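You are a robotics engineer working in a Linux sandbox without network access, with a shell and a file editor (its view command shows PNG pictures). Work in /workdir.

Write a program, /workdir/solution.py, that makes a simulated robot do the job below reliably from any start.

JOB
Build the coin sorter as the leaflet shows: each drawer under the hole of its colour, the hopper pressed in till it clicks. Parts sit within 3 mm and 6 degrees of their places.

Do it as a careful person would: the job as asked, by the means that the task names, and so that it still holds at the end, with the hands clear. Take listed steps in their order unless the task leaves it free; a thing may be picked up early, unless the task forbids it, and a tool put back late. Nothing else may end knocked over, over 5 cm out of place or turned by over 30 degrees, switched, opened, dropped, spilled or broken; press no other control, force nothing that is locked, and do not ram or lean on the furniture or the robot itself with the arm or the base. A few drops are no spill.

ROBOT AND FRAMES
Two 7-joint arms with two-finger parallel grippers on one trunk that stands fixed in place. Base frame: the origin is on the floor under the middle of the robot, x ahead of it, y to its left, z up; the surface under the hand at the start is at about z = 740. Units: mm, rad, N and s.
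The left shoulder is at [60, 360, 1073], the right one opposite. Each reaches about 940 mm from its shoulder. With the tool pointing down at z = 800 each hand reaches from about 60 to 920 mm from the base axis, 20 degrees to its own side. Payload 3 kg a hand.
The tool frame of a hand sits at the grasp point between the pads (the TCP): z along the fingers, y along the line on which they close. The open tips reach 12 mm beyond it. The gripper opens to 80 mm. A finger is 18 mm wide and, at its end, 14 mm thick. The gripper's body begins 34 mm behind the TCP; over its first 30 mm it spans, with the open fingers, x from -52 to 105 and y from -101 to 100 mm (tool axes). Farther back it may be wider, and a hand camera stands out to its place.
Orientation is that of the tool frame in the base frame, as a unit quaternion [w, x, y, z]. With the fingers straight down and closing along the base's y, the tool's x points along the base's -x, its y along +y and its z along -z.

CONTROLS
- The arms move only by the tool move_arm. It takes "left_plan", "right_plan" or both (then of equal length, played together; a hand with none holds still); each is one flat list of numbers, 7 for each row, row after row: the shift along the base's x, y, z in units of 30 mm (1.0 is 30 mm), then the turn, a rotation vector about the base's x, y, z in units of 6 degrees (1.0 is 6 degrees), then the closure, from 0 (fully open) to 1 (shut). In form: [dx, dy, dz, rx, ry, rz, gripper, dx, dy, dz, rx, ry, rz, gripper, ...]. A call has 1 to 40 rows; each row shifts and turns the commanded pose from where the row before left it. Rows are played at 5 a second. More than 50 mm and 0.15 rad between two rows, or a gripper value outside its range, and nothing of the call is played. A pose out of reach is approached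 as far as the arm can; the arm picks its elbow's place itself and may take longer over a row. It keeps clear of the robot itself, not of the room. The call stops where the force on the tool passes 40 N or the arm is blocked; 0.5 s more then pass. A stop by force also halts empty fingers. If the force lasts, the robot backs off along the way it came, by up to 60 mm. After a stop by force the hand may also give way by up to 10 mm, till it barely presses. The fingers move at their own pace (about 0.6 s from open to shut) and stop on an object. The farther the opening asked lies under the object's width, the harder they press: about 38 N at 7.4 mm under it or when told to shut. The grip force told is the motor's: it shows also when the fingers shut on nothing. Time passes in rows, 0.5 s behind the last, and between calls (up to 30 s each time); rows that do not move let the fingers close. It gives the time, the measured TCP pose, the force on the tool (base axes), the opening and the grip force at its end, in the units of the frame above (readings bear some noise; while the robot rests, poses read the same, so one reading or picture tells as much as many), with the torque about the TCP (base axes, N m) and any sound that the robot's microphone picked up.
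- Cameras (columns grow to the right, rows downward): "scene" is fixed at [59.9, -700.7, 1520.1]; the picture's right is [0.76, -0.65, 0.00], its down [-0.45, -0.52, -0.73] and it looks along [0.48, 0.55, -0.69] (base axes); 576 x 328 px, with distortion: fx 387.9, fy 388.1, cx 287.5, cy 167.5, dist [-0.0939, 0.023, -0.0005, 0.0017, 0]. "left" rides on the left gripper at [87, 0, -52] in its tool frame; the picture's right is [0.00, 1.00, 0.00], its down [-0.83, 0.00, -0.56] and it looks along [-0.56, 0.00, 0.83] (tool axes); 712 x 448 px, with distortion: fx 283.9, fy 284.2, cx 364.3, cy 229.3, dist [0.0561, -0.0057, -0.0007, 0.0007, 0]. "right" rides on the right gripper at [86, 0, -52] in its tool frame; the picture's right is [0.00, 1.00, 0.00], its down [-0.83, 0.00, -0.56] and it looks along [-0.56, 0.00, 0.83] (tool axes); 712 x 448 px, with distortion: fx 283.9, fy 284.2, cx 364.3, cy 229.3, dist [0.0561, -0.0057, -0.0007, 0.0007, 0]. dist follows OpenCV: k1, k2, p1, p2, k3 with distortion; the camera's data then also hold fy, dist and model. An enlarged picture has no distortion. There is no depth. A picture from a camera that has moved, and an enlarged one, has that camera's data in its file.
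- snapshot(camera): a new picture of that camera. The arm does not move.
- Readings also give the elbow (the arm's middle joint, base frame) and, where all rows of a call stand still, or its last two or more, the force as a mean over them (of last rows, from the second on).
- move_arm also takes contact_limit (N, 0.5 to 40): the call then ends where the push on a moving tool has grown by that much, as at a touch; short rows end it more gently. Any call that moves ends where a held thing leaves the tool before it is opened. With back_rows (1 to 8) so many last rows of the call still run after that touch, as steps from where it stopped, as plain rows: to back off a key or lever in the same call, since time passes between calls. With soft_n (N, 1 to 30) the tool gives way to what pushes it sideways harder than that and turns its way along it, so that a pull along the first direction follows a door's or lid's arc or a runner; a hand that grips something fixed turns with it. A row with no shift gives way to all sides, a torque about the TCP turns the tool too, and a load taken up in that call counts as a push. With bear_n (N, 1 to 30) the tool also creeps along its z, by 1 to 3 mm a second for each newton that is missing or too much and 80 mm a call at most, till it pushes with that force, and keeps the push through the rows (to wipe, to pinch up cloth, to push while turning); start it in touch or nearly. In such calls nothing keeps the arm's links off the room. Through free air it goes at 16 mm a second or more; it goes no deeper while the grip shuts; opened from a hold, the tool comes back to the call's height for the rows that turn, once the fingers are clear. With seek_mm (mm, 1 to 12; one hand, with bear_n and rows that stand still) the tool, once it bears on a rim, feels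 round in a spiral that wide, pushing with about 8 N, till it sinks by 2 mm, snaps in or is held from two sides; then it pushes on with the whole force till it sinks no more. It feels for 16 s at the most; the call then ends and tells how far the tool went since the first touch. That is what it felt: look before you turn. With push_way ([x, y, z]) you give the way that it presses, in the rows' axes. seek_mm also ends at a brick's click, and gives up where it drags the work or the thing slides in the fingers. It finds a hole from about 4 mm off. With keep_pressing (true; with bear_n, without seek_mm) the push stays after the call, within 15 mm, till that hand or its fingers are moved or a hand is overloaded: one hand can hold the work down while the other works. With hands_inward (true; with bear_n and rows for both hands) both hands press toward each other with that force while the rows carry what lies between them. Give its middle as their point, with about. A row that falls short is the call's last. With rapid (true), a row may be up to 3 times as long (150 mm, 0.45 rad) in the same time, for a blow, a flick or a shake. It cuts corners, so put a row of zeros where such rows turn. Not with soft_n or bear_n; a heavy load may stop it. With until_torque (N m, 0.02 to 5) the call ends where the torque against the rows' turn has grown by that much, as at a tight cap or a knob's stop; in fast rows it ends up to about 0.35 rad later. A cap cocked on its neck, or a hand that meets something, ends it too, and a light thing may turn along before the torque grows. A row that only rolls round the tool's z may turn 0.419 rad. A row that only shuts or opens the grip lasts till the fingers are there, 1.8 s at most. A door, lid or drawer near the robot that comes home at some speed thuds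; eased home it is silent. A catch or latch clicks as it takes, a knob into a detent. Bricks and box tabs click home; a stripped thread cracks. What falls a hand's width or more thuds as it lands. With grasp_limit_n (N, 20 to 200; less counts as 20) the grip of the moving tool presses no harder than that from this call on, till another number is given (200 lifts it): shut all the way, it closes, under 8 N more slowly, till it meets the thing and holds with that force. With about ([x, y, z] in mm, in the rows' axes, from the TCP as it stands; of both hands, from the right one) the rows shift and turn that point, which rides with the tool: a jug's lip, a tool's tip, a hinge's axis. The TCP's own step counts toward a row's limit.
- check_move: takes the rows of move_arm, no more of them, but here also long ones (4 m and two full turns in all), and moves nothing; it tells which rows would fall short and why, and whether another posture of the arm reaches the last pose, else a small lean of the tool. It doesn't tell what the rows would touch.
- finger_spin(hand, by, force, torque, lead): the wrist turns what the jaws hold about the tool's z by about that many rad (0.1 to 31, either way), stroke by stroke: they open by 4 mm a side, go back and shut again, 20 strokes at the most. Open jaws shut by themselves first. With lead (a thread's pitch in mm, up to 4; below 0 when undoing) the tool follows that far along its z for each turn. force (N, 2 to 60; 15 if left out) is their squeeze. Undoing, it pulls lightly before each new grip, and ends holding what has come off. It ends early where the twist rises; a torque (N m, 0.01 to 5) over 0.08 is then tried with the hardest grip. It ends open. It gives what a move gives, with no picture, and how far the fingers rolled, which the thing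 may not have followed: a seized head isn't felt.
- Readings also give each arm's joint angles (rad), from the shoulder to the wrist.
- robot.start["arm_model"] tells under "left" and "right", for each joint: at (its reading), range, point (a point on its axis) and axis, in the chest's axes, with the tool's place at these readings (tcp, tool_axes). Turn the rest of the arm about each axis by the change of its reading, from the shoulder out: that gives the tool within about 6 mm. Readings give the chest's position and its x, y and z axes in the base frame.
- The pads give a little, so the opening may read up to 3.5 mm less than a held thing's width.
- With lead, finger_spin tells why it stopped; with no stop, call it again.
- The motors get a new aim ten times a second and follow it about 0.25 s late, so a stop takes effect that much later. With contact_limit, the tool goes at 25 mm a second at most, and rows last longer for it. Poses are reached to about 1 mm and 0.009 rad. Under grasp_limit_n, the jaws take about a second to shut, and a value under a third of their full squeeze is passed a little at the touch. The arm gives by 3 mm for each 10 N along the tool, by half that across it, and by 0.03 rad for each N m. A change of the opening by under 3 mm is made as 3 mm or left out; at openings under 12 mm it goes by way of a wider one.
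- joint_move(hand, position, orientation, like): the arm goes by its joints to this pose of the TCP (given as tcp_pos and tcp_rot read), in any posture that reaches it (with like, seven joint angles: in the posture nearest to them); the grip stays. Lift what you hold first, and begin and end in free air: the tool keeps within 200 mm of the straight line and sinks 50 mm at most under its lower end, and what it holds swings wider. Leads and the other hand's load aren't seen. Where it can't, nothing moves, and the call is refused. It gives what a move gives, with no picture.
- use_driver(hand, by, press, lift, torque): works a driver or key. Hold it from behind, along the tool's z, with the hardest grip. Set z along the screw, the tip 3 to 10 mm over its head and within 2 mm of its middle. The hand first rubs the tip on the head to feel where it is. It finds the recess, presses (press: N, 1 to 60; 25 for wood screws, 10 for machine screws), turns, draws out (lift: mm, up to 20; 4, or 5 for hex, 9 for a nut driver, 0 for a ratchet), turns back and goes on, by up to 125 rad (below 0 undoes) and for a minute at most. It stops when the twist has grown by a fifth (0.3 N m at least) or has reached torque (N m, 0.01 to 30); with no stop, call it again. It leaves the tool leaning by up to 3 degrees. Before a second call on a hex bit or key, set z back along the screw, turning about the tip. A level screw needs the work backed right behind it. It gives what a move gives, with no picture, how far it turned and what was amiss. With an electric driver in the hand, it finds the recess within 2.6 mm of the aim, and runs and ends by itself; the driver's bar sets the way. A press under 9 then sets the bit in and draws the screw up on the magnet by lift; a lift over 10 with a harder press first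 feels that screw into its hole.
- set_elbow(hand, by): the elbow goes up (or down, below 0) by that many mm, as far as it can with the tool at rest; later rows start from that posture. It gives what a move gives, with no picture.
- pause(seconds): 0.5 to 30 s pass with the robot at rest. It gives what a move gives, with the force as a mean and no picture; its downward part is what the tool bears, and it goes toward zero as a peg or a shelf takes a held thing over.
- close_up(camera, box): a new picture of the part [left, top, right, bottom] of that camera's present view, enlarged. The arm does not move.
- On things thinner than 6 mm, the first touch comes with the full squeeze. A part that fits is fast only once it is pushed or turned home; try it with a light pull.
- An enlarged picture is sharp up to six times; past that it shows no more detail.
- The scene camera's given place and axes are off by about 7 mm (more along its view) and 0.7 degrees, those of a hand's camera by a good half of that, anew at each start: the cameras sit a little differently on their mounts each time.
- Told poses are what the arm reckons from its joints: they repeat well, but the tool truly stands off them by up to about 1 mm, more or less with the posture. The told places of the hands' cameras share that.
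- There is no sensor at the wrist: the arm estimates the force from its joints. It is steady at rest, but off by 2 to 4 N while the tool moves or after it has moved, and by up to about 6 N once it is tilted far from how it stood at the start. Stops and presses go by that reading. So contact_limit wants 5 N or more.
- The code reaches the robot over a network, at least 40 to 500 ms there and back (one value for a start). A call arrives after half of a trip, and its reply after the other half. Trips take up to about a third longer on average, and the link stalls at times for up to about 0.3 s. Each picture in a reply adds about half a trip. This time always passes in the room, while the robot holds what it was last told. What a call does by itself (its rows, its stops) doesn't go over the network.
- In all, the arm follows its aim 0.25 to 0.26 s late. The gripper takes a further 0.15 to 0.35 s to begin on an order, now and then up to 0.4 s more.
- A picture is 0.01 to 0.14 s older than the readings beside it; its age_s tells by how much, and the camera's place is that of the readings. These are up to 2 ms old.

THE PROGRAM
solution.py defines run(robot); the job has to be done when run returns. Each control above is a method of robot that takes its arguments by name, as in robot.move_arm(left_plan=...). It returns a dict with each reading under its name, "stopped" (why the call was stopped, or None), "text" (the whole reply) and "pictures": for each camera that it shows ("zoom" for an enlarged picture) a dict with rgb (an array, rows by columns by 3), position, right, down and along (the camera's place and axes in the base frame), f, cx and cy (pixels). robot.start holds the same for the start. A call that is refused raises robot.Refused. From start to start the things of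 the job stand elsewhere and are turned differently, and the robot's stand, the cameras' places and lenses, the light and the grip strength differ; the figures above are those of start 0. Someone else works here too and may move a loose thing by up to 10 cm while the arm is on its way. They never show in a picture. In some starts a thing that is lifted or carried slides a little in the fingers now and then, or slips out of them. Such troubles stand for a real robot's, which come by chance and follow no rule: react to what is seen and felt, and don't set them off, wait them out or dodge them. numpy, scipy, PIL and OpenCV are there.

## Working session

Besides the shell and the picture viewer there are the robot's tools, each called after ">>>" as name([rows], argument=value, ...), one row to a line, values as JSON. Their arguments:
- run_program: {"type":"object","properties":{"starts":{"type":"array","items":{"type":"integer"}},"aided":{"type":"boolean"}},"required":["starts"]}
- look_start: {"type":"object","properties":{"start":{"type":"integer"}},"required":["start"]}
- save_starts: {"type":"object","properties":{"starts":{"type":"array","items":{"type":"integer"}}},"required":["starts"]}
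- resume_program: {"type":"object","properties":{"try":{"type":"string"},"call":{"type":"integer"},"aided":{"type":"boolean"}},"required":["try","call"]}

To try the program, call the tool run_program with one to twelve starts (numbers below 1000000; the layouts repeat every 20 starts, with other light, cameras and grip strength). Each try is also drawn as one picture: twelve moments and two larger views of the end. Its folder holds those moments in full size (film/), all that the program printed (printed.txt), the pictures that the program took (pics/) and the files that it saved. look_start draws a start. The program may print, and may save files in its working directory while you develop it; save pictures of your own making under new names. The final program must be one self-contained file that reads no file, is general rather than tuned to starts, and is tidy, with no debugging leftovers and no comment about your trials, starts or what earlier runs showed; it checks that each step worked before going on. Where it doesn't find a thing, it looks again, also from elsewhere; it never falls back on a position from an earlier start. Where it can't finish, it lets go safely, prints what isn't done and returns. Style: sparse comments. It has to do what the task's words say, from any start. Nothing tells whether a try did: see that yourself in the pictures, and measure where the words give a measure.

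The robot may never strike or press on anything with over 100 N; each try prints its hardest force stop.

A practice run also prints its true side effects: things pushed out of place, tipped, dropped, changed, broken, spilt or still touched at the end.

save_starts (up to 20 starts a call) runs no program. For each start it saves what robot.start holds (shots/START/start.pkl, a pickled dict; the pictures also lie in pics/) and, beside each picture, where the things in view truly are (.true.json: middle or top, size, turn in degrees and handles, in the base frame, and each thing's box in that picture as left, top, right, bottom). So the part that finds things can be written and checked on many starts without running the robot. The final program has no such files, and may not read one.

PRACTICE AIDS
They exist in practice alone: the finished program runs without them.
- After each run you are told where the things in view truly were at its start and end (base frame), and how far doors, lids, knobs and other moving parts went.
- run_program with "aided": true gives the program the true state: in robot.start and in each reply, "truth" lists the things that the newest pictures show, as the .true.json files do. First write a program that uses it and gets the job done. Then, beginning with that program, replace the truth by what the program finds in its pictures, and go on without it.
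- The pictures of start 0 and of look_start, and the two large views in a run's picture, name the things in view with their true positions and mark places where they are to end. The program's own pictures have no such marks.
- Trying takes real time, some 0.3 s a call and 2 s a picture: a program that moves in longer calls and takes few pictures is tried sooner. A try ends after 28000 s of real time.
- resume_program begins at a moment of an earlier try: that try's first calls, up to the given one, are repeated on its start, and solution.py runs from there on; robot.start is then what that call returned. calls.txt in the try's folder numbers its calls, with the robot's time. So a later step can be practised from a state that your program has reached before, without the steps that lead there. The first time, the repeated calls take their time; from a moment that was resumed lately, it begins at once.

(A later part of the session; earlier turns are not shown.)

View /workdir/m_scene.png

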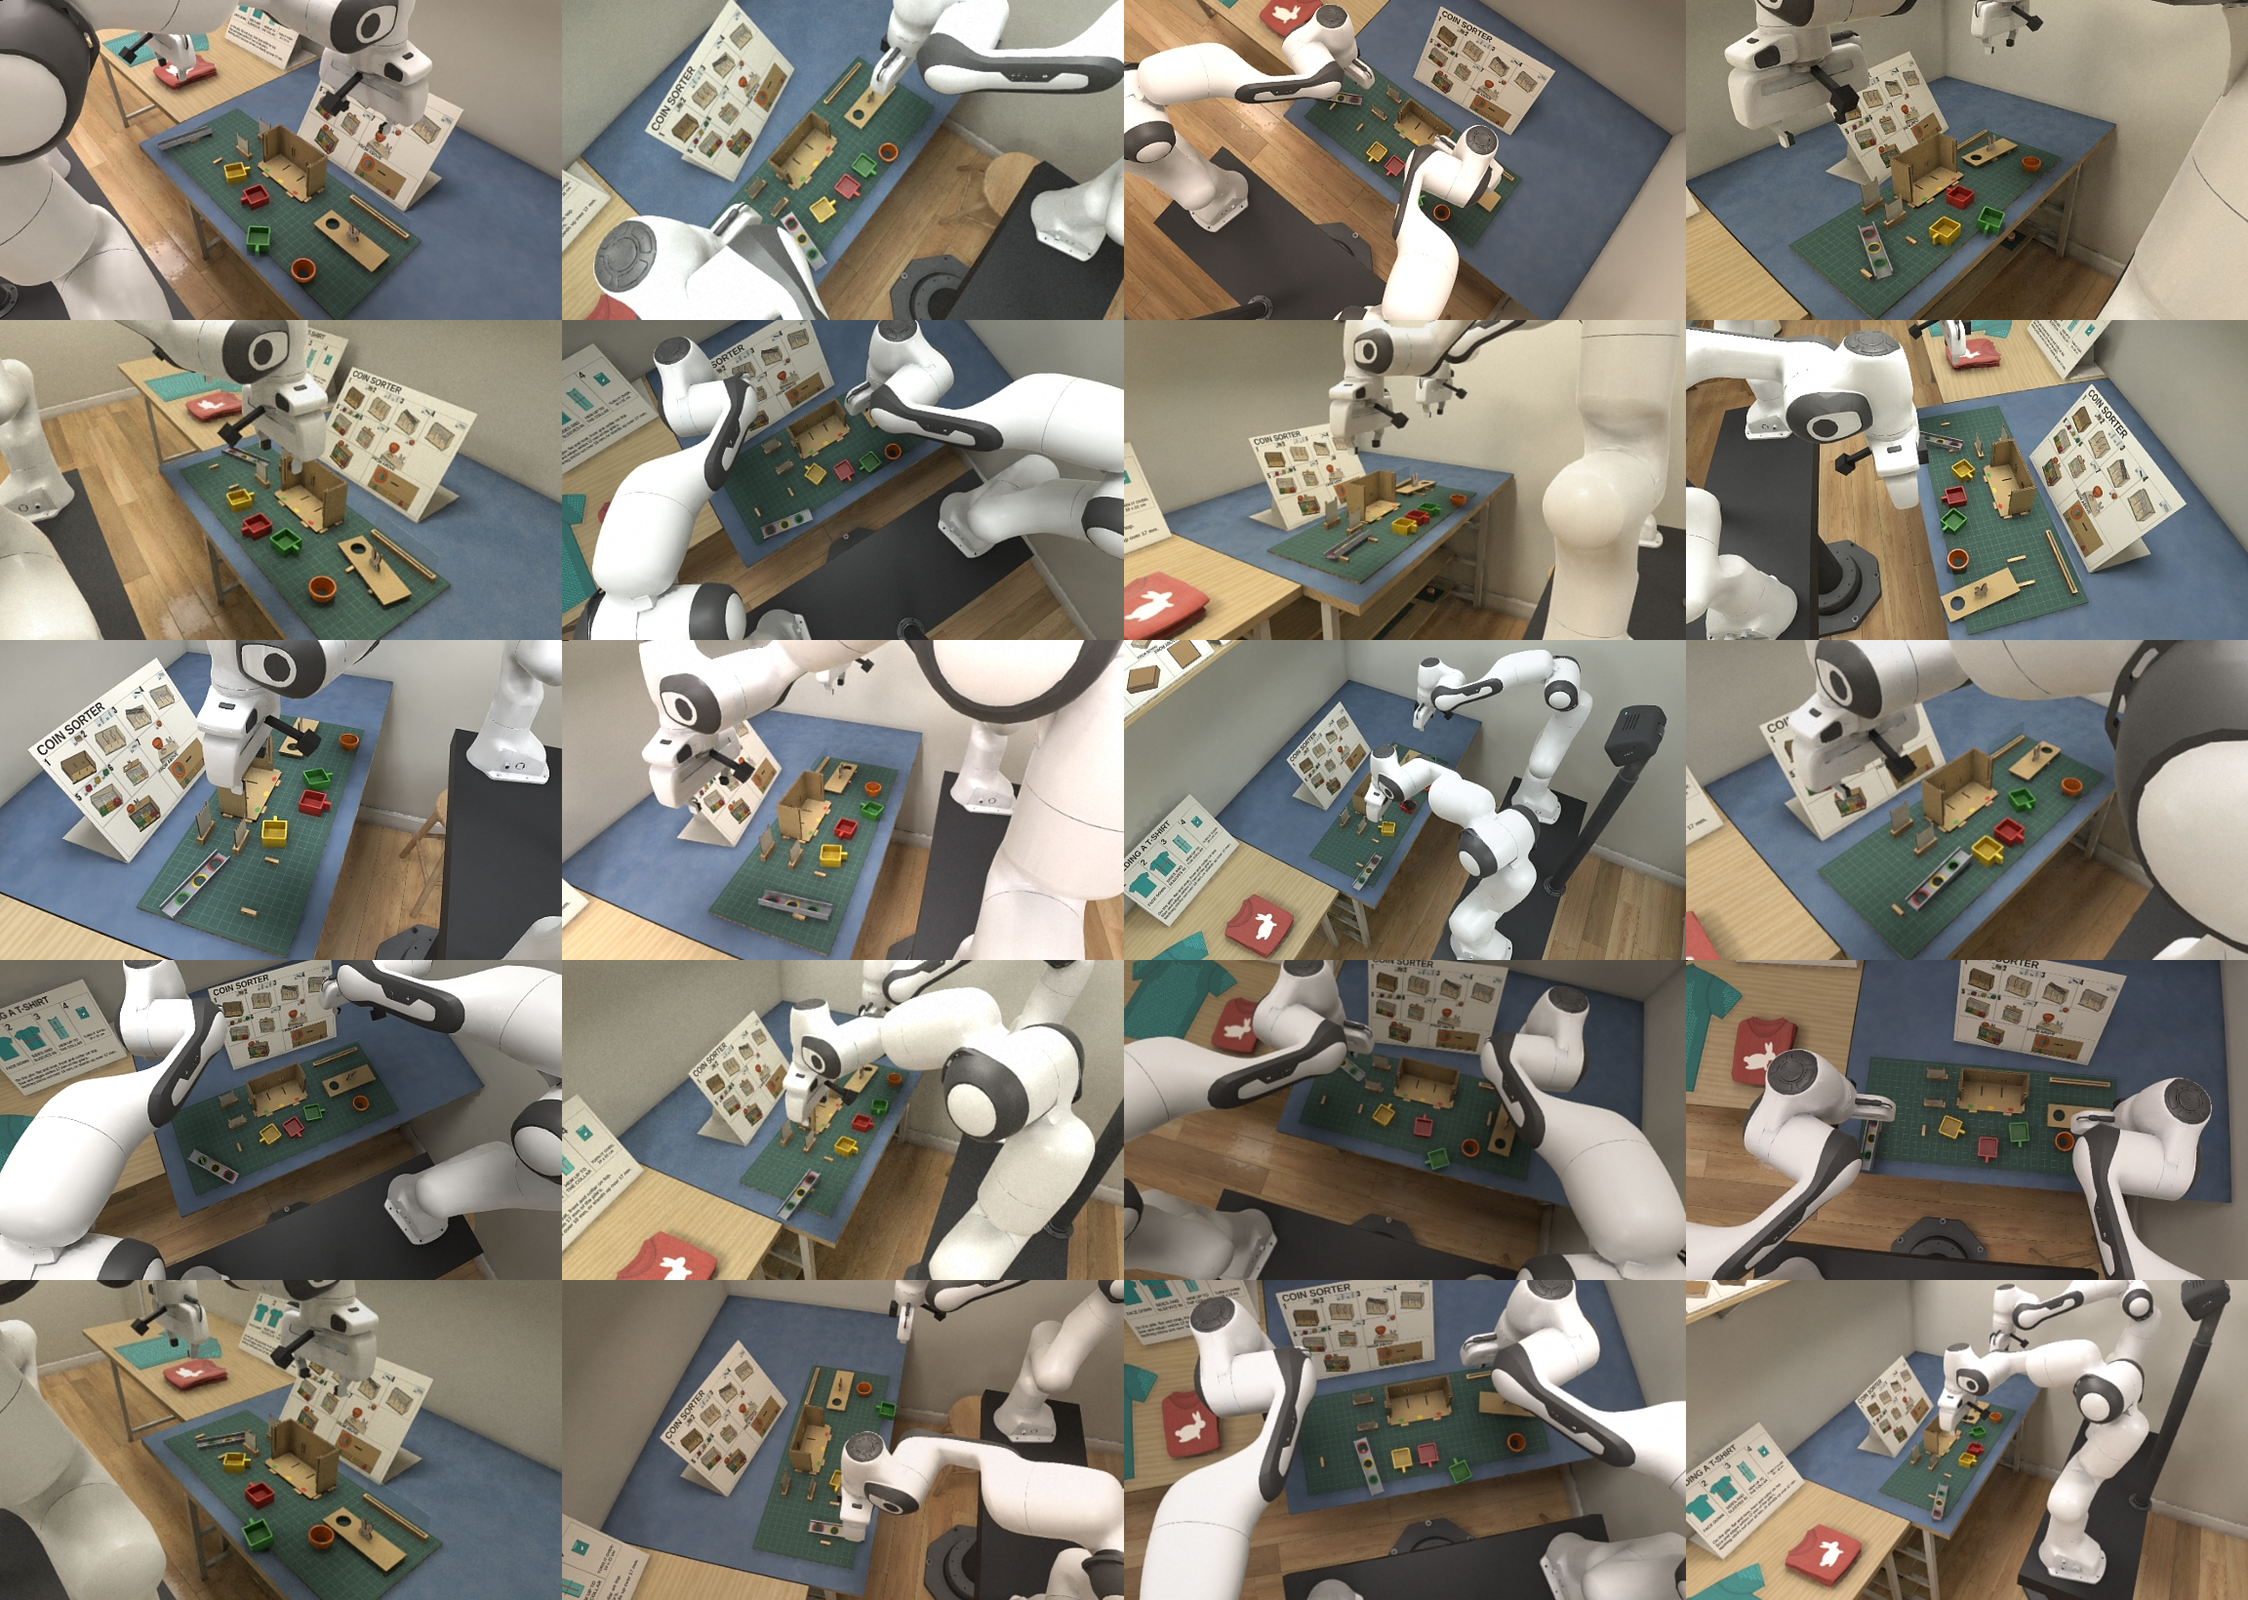

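```bash
mkdir -p /workdir/dev; cd /workdir; cat > dev/base.py <<'E'
import numpy as np, cv2, pickle
from scipy.spatial.transform import Rotation as Rot
DOWN = np.array([[-1.,0,0],[0,1,0],[0,0,-1]])
def Rz(d): return Rot.from_euler('z',d,degrees=True).as_matrix()
def Ry(d): return Rot.from_euler('y',d,degrees=True).as_matrix()
def Rx(d): return Rot.from_euler('x',d,degrees=True).as_matrix()
def q2m(q): return Rot.from_quat([q[1],q[2],q[3],q[0]]).as_matrix()
class Arm:
    def __init__(s,robot,name):
        s.r=robot; s.n=name; s.last=robot.start
        s.p=np.array(robot.start[name+'_tcp_pos'],float); s.R=q2m(robot.start[name+'_tcp_rot']); s.g=1-robot.start[name+'_grip_width']/80
        s.g=min(max(s.g,0),1)
    def go(s,p=None,R=None,g=None,step=45,rs=0.14,**kw):
        p=s.p if p is None else np.array(p,float); R=s.R if R is None else R; g=s.g if g is None else g
        d=p-s.p; rv=Rot.from_matrix(R@s.R.T).as_rotvec()
        n=int(max(1,np.ceil(np.linalg.norm(d)/step),np.ceil(np.linalg.norm(rv)/rs)))
        row=list(d/n/30)+list(np.degrees(rv)/n/6)+[g]
        while n>0:
            k=min(n,40); n-=k
            o=s.r.move_arm(**{s.n+'_plan':[float(x) for x in row*k]},**kw)
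            if o['stopped']: break
        s.p,s.R,s.g=p,R,g; s.last=o
        if o['stopped']:
            print('STOP',o['stopped']); s.p=np.array(o[s.n+'_tcp_pos'],float); s.R=q2m(o[s.n+'_tcp_rot'])
        return o
    def cam_at(s,target,dist,R):
        c=np.array([87,0,-52.]); a=np.array([-.56,0,.83]); a/=np.linalg.norm(a)
        return s.go(np.array(target)-R@(c+a*dist),R)
E
cat dev/base.py > solution.py; cat >> solution.py <<'E'
def run(robot):
    R=Arm(robot,'right'); L=Arm(robot,'left')
    L.go([405,300,1082])
    o=R.cam_at([834,-233,873],330,Ry(-25)@DOWN)
    print(o['text'], list(o['pictures']))
    o=robot.snapshot(camera='right')
    for b in ([180,60,380,186],[340,60,540,186],[180,170,380,296],[340,170,540,296],[180,280,380,406],[340,280,540,406]):
        o=robot.close_up(camera='right',box=b)
    print(o['text'], {k:{a:(b if a!='rgb' else b.shape) for a,b in v.items()} for k,v in o['pictures'].items()})
E
```

```text
(no output)
```

>>> run_program(starts=[0], aided=true)

```text
start 0: the program ran to its end; ended at 8 s after 9 calls; force stops 0; side effects: none; picture: runs/002_start0/film.png
truly, at the start (base frame, mm): tall divider middle [643.0, 16.0, 792.0], turned -90.0 degrees; short divider middle [558.0, 16.0, 784.0], turned -90.0 degrees; coin ramp middle [459.0, 195.0, 760.0], turned 169.0 degrees; front pane middle [663.0, -411.0, 786.0], turned -90.0 degrees; yellow coin drawer middle [489.0, -46.0, 761.0], turned 65.0 degrees; red coin drawer middle [462.0, -151.0, 761.0], turned -105.0 degrees; green coin drawer middle [383.0, -268.0, 761.0], turned -45.0 degrees; sorter lid middle [554.0, -411.0, 782.0], turned -90.0 degrees; coin hopper middle [405.0, -400.0, 762.0], turned 157.0 degrees; sorter case middle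 [597.0, -149.0, 806.0], turned -90.0 degrees; sorter kit board middle [538.0, -149.0, 753.0], turned -90.0 degrees; sorter leaflet middle [834.0, -233.0, 873.0], turned -90.0 degrees
truly, at the end (base frame, mm): tall divider middle [643.0, 16.0, 792.0], turned -90.0 degrees; short divider middle [558.0, 16.0, 784.0], turned -90.0 degrees; coin ramp middle [459.0, 195.0, 760.0], turned 169.0 degrees; front pane middle [663.0, -411.0, 786.0], turned -90.0 degrees; yellow coin drawer middle [489.0, -46.0, 761.0], turned 65.0 degrees; red coin drawer middle [462.0, -151.0, 761.0], turned -105.0 degrees; green coin drawer middle [383.0, -268.0, 761.0], turned -45.0 degrees; sorter lid middle [554.0, -411.0, 782.0], turned -90.0 degrees; coin hopper middle [405.0, -400.0, 762.0], turned 157.0 degrees; sorter case middle [597.0, -149.0, 806.0], turned -90.0 degrees; sorter leaflet middle [834.0, -233.0, 873.0], turned -90.0 degrees; sorter kit board middle [538.0, -149.0, 753.0], turned -90.0 degrees
time: 3.8
left_tcp_pos: [404.5, 299.2, 1082.2]
left_tcp_rot: [0.0, -0.001, 1.0, 0.0]
left_ft_force: [-0.1, 0.5, -0.1]
left_wrist_torque: [-0.12, -0.1, 0.03]
left_grip_width: 79.9
left_grasp_force: 0.1
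left_joint angles: [0.342, -0.642, -0.152, 2.641, -0.099, 1.14, 0.264]
left_elbow: [-52.8, 413.0, 1374.8]
right_tcp_pos: [651.4, -233.2, 1033.4]
right_tcp_rot: [0.215, 0.0, 0.977, 0.0]
right_ft_force: [-1.5, -3.0, 3.2]
right_wrist_torque: [0.25, -0.04, 0.23]
right_grip_width: 79.9
right_grasp_force: 0.1
right_joint angles: [0.056, 0.059, 0.157, 2.248, -0.239, 0.419, 0.408]
right_elbow: [159.0, -342.2, 1384.0]
right joints allow a turn about the tool's z of: [1.571, -4.014]
chest position: [-0.4, 0.0, 1073.0]
chest axes: [[1.0, 0.0001, 0.0002], [-0.0001, 1.0, 0.0001], [-0.0002, -0.0001, 1.0]] []
3.63 times; it has an f, cx and cy of its own {'zoom': {'position': array([ 551.8, -233.2, 1043.9]), 'right': array([ 0.0011,  1.    , -0.0013]), 'down': array([5.121e-01, 5.000e-04, 8.589e-01]), 'along': array([ 0.8589, -0.0015, -0.5121]), 'f': 1030.7, 'cx': 87.9, 'cy': -180.1, 'age_s': 0.02, 'rgb': (449, 712, 3)}}
```

```bash
cd /workdir; ls -R runs/002_start0; cat runs/002_start0/calls.txt; python3 -c "
from PIL import Image
import glob
fs=sorted(glob.glob('runs/002_start0/pics/*zoom*.png'))
W=Image.new('RGB',(712*2,449*3))
for i,f in enumerate(fs): W.paste(Image.open(f),((i%2)*712,(i//2)*449))
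W.rotate(180).save('m.png')
"
```

```text
runs/002_start0:
calls.txt
film
film.png
pics
printed.txt
solution.py

runs/002_start0/film:
00_0s.png
01_0s.png
02_0s.png
03_5s.png
04_5s.png
05_5s.png
06_5s.png
07_5s.png
08_5s.png
09_8s.png
10_8s.png
11_8s.png

runs/002_start0/pics:
000_left.json
000_left.png
000_right.json
000_right.png
000_scene.json
000_scene.png
003_right.json
003_right.png
004_zoom.json
004_zoom.png
005_zoom.json
005_zoom.png
007_zoom.json
007_zoom.png
008_zoom.json
008_zoom.png
009_zoom.json
009_zoom.png
010_zoom.json
010_zoom.png
1 1.9 s move_arm
2 3.8 s move_arm
3 4.2 s snapshot
4 4.8 s close_up
5 5.3 s close_up
6 5.9 s close_up
7 6.5 s close_up
8 7.0 s close_up
9 7.6 s close_up
```

View /workdir/m.png

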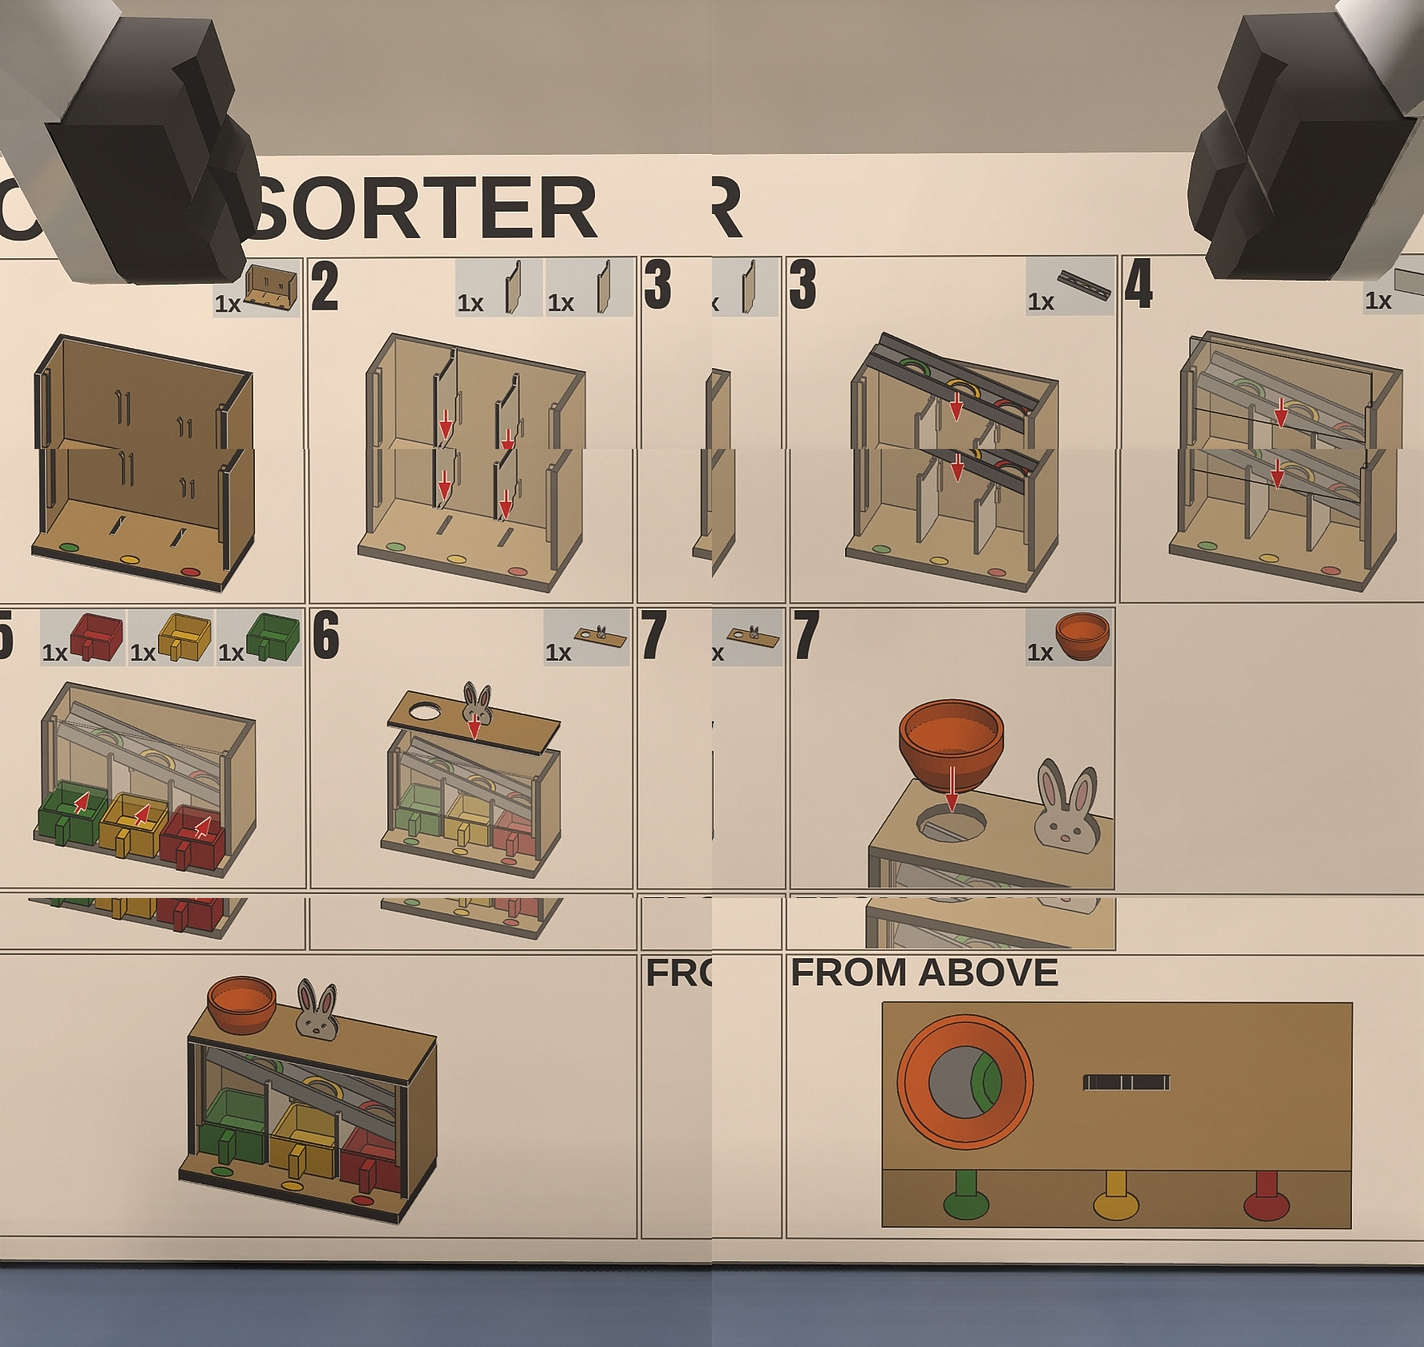

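View /workdir/runs/002_start0/film.png

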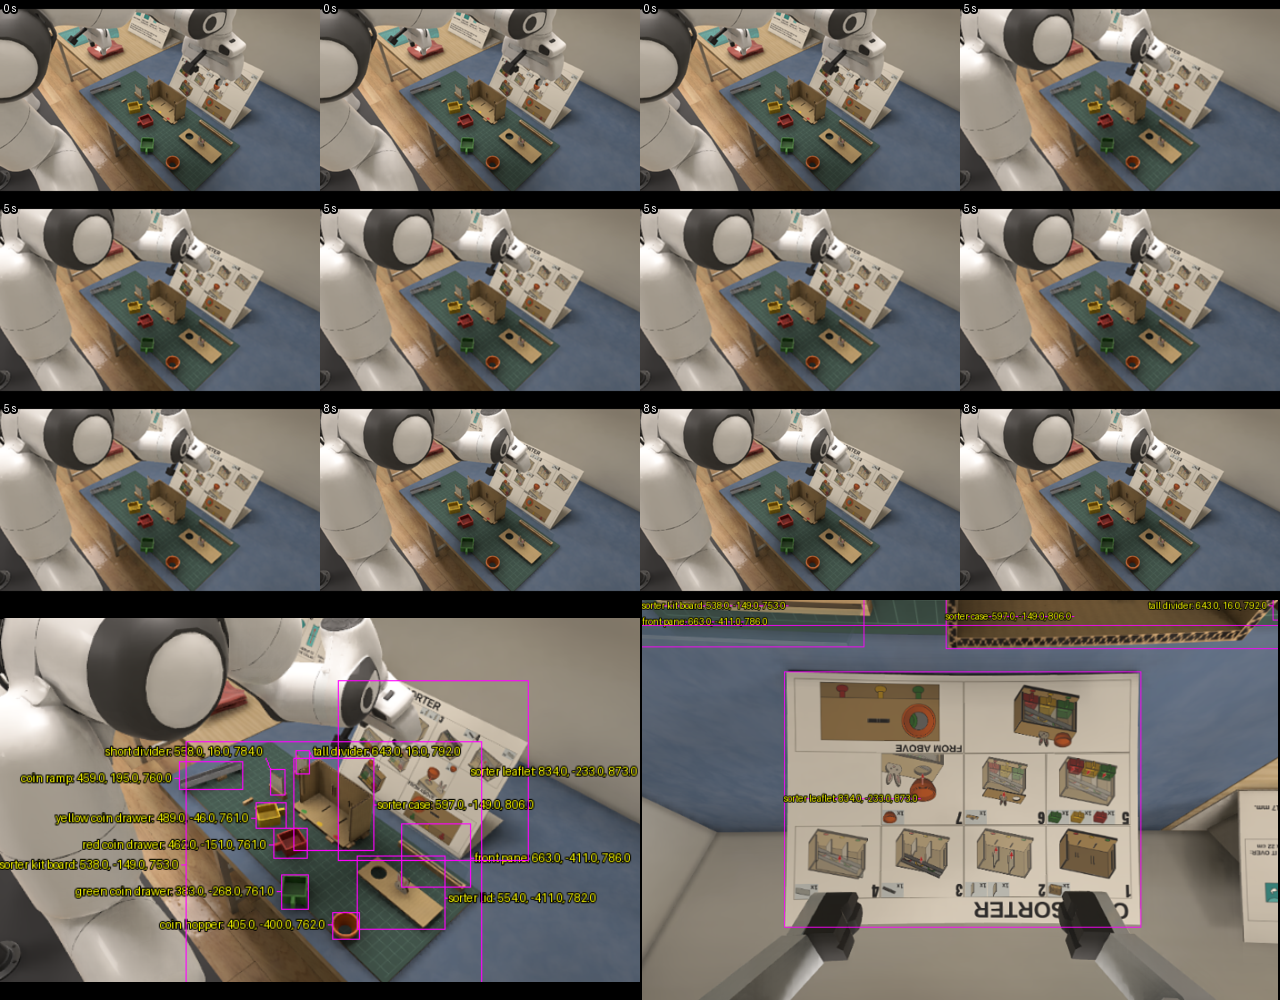

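```bash
cd /workdir; cat dev/base.py > solution.py; cat >> solution.py <<'E'
import json
def proj(pic,P):
    v=np.array(P,float)-pic['position']; x,y,z=v@pic['right'],v@pic['down'],v@pic['along']
    u,w=x/z,y/z; r2=u*u+w*w; k=pic['dist']; m=1+k[0]*r2+k[1]*r2*r2
    return pic['cx']+pic['f']*u*m, pic['cy']+pic['fy']*w*m
def zoom(robot,cam,name,c,w):
    h=w*448/712
    o=robot.close_up(camera=cam,box=[int(c[0]-w/2),int(c[1]-h/2),int(c[0]+w/2),int(c[1]+h/2)])
    pickle.dump(o['pictures']['zoom'],open(name+'.pkl','wb'))
    cv2.imwrite(name+'.png',o['pictures']['zoom']['rgb'][::-1,::-1,::-1])
def run(robot):
    print(json.dumps(robot.start['truth']))
    R=Arm(robot,'right'); L=Arm(robot,'left')
    L.go([405,400,1082])
    o=R.cam_at([834,-233,873],330,Ry(-25)@DOWN)
    for i,c in enumerate([(470,290),(400,290),(335,290),(265,290),(470,210),(400,210),(335,210),(435,135),(300,135)]):
        zoom(robot,'right','leaf%d'%i,c,130)
    def look(A,name,t,d,Rm,w=240):
        A.cam_at(t,d,Rm)
        zoom(robot,A.n,name,(364,229),w)
    look(R,'case_f',[597,-149,800],330,Ry(-15)@DOWN,240)
    look(R,'case_t',[597,-149,800],330,Ry(34)@DOWN,240)
    look(R,'lid_t',[554,-411,770],300,Ry(34)@DOWN,240)
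    look(R,'lid_f',[554,-411,770],300,Ry(-25)@DOWN,240)
    look(R,'pane_f',[663,-411,780],300,Ry(-20)@DOWN,240)
    look(R,'hop_f',[405,-400,760],200,Ry(-10)@DOWN,130)
    look(R,'hop_t',[405,-400,760],200,Ry(34)@DOWN,130)
    look(R,'dr_t',[462,-151,760],200,Ry(34)@DOWN,160)
    look(R,'dr_f',[462,-151,760],200,Ry(-10)@DOWN,160)
    R.go([450,-450,1100],DOWN)
    look(L,'div_f',[600,16,785],280,Ry(-20)@DOWN,180)
    look(L,'div_s',[600,16,785],280,Rz(-70)@Ry(-20)@DOWN,180)
    look(L,'ramp_t',[459,195,760],250,Rz(-90)@Ry(34)@DOWN,240)
    look(L,'ramp_s',[459,195,760],250,Rz(-90)@Ry(-20)@DOWN,240)
E
```

```text
(no output)
```

>>> run_program(starts=[0], aided=true)

```text
start 0: the program ran to its end; ended at 54 s after 38 calls; force stops 0; side effects: none; picture: runs/003_start0/film.png
truly, at the start (base frame, mm): tall divider middle [643.0, 16.0, 792.0], turned -90.0 degrees; short divider middle [558.0, 16.0, 784.0], turned -90.0 degrees; coin ramp middle [459.0, 195.0, 760.0], turned 169.0 degrees; front pane middle [663.0, -411.0, 786.0], turned -90.0 degrees; yellow coin drawer middle [489.0, -46.0, 761.0], turned 65.0 degrees; red coin drawer middle [462.0, -151.0, 761.0], turned -105.0 degrees; green coin drawer middle [383.0, -268.0, 761.0], turned -45.0 degrees; sorter lid middle [554.0, -411.0, 782.0], turned -90.0 degrees; coin hopper middle [405.0, -400.0, 762.0], turned 157.0 degrees; sorter case middle [597.0, -149.0, 806.0], turned -90.0 degrees; sorter kit board middle [538.0, -149.0, 753.0], turned -90.0 degrees; sorter leaflet middle [834.0, -233.0, 873.0], turned -90.0 degrees
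truly, at the end (base frame, mm): tall divider middle [643.0, 16.0, 792.0], turned -90.0 degrees; short divider middle [558.0, 16.0, 784.0], turned -90.0 degrees; coin ramp middle [459.0, 195.0, 760.0], turned 169.0 degrees; front pane middle [663.0, -411.0, 786.0], turned -90.0 degrees; yellow coin drawer middle [489.0, -46.0, 761.0], turned 65.0 degrees; red coin drawer middle [462.0, -151.0, 761.0], turned -105.0 degrees; green coin drawer middle [383.0, -268.0, 761.0], turned -45.0 degrees; sorter lid middle [554.0, -411.0, 782.0], turned -90.0 degrees; coin hopper middle [405.0, -400.0, 762.0], turned 157.0 degrees; folded red t-shirt middle [690.0, 566.0, 771.0], turned -89.0 degrees; folded red t-shirt middle [693.0, 570.0, 750.0], turned -91.0 degrees
[{"name": "tall divider", "centre": [643.0, 16.0, 792.0], "size": [51.0, 4.0, 87.0], "yaw": -90.0, "tilt": 0, "foot_top_z": [749.0, 836.0]}, {"name": "short divider", "centre": [558.0, 16.0, 784.0], "size": [51.0, 4.0, 71.0], "yaw": -90.0, "tilt": 0, "foot_top_z": [749.0, 820.0]}, {"name": "coin ramp", "centre": [459.0, 195.0, 760.0], "size": [172.0, 38.0, 15.0], "yaw": 169.0, "tilt": 19, "foot_top_z": [747.0, 774.0]}, {"name": "front pane", "centre": [663.0, -411.0, 786.0], "size": [172.0, 3.0, 75.0], "yaw": -90.0, "tilt": 0, "foot_top_z": [749.0, 824.0]}, {"name": "yellow coin drawer", "centre": [489.0, -46.0, 761.0], "size": [53.0, 71.0, 28.0], "yaw": 65.0, "tilt": 0, "foot_top_z": [747.0, 775.0]}, {"name": "red coin drawer", "centre": [462.0, -151.0, 761.0], "size": [53.0, 71.0, 28.0], "yaw": -105.0, "tilt": 0, "foot_top_z": [747.0, 775.0]}, {"name": "green coin drawer", "centre": [383.0, -268.0, 761.0], "size": [53.0, 71.0, 28.0], "yaw": -45.0, "tilt": 0, "foot_top_z": [747.0, 775.0]}, {"name": "sorter lid",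 "centre": [554.0, -411.0, 782.0], "size": [186.0, 67.0, 62.0], "yaw": -90.0, "tilt": 0, "foot_top_z": [751.0, 813.0]}, {"name": "coin hopper", "centre": [405.0, -400.0, 762.0], "size": [54.0, 54.0, 30.0], "yaw": 157.0, "tilt": 0, "foot_top_z": [747.0, 777.0]}, {"name": "sorter case", "centre": [597.0, -149.0, 806.0], "size": [186.0, 90.0, 118.0], "yaw": -90.0, "tilt": 0, "foot_top_z": [747.0, 865.0]}, {"name": "sorter kit board", "centre": [538.0, -149.0, 753.0], "size": [760.0, 310.0, 26.0], "yaw": -90.0, "tilt": 0, "foot_top_z": [740.0, 766.0]}, {"name": "sorter leaflet", "centre": [834.0, -233.0, 873.0], "size": [420.0, 193.0, 265.0], "yaw": -90.0, "tilt": 0, "foot_top_z": [740.0, 1005.0]}]
```

```bash
cd /workdir; ls runs/003_start0; cat > mont.py <<'E'
import sys
from PIL import Image, ImageDraw
out=sys.argv[1]; cols=int(sys.argv[2]); fs=sys.argv[3:]
ims=[Image.open(f).convert('RGB') for f in fs]
w=max(i.width for i in ims); h=max(i.height for i in ims)
W=Image.new('RGB',(w*cols,h*((len(ims)+cols-1)//cols)))
for k,(i,f) in enumerate(zip(ims,fs)):
    ImageDraw.Draw(i).text((4,4),f[-40:],fill=(255,255,0))
    W.paste(i,((k%cols)*w,(k//cols)*h))
W.save(out)
E
cd runs/003_start0; python3 ../../mont.py ../../m.png 3 leaf?.png;  python3 ../../mont.py ../../m2.png 2 case_?.png lid_?.png pane_f.png hop_f.png; python3 ../../mont.py ../../m3.png 2 dr_?.png div_?.png ramp_?.png hop_t.png
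```

```text
calls.txt
case_f.pkl
case_f.png
case_t.pkl
case_t.png
div_f.pkl
div_f.png
div_s.pkl
div_s.png
dr_f.pkl
dr_f.png
dr_t.pkl
dr_t.png
film
film.png
hop_f.pkl
hop_f.png
hop_t.pkl
hop_t.png
leaf0.pkl
leaf0.png
leaf1.pkl
leaf1.png
leaf2.pkl
leaf2.png
leaf3.pkl
leaf3.png
leaf4.pkl
leaf4.png
leaf5.pkl
leaf5.png
leaf6.pkl
leaf6.png
leaf7.pkl
leaf7.png
leaf8.pkl
leaf8.png
lid_f.pkl
lid_f.png
lid_t.pkl
lid_t.png
pane_f.pkl
pane_f.png
pics
printed.txt
ramp_s.pkl
ramp_s.png
ramp_t.pkl
ramp_t.png
solution.py
```

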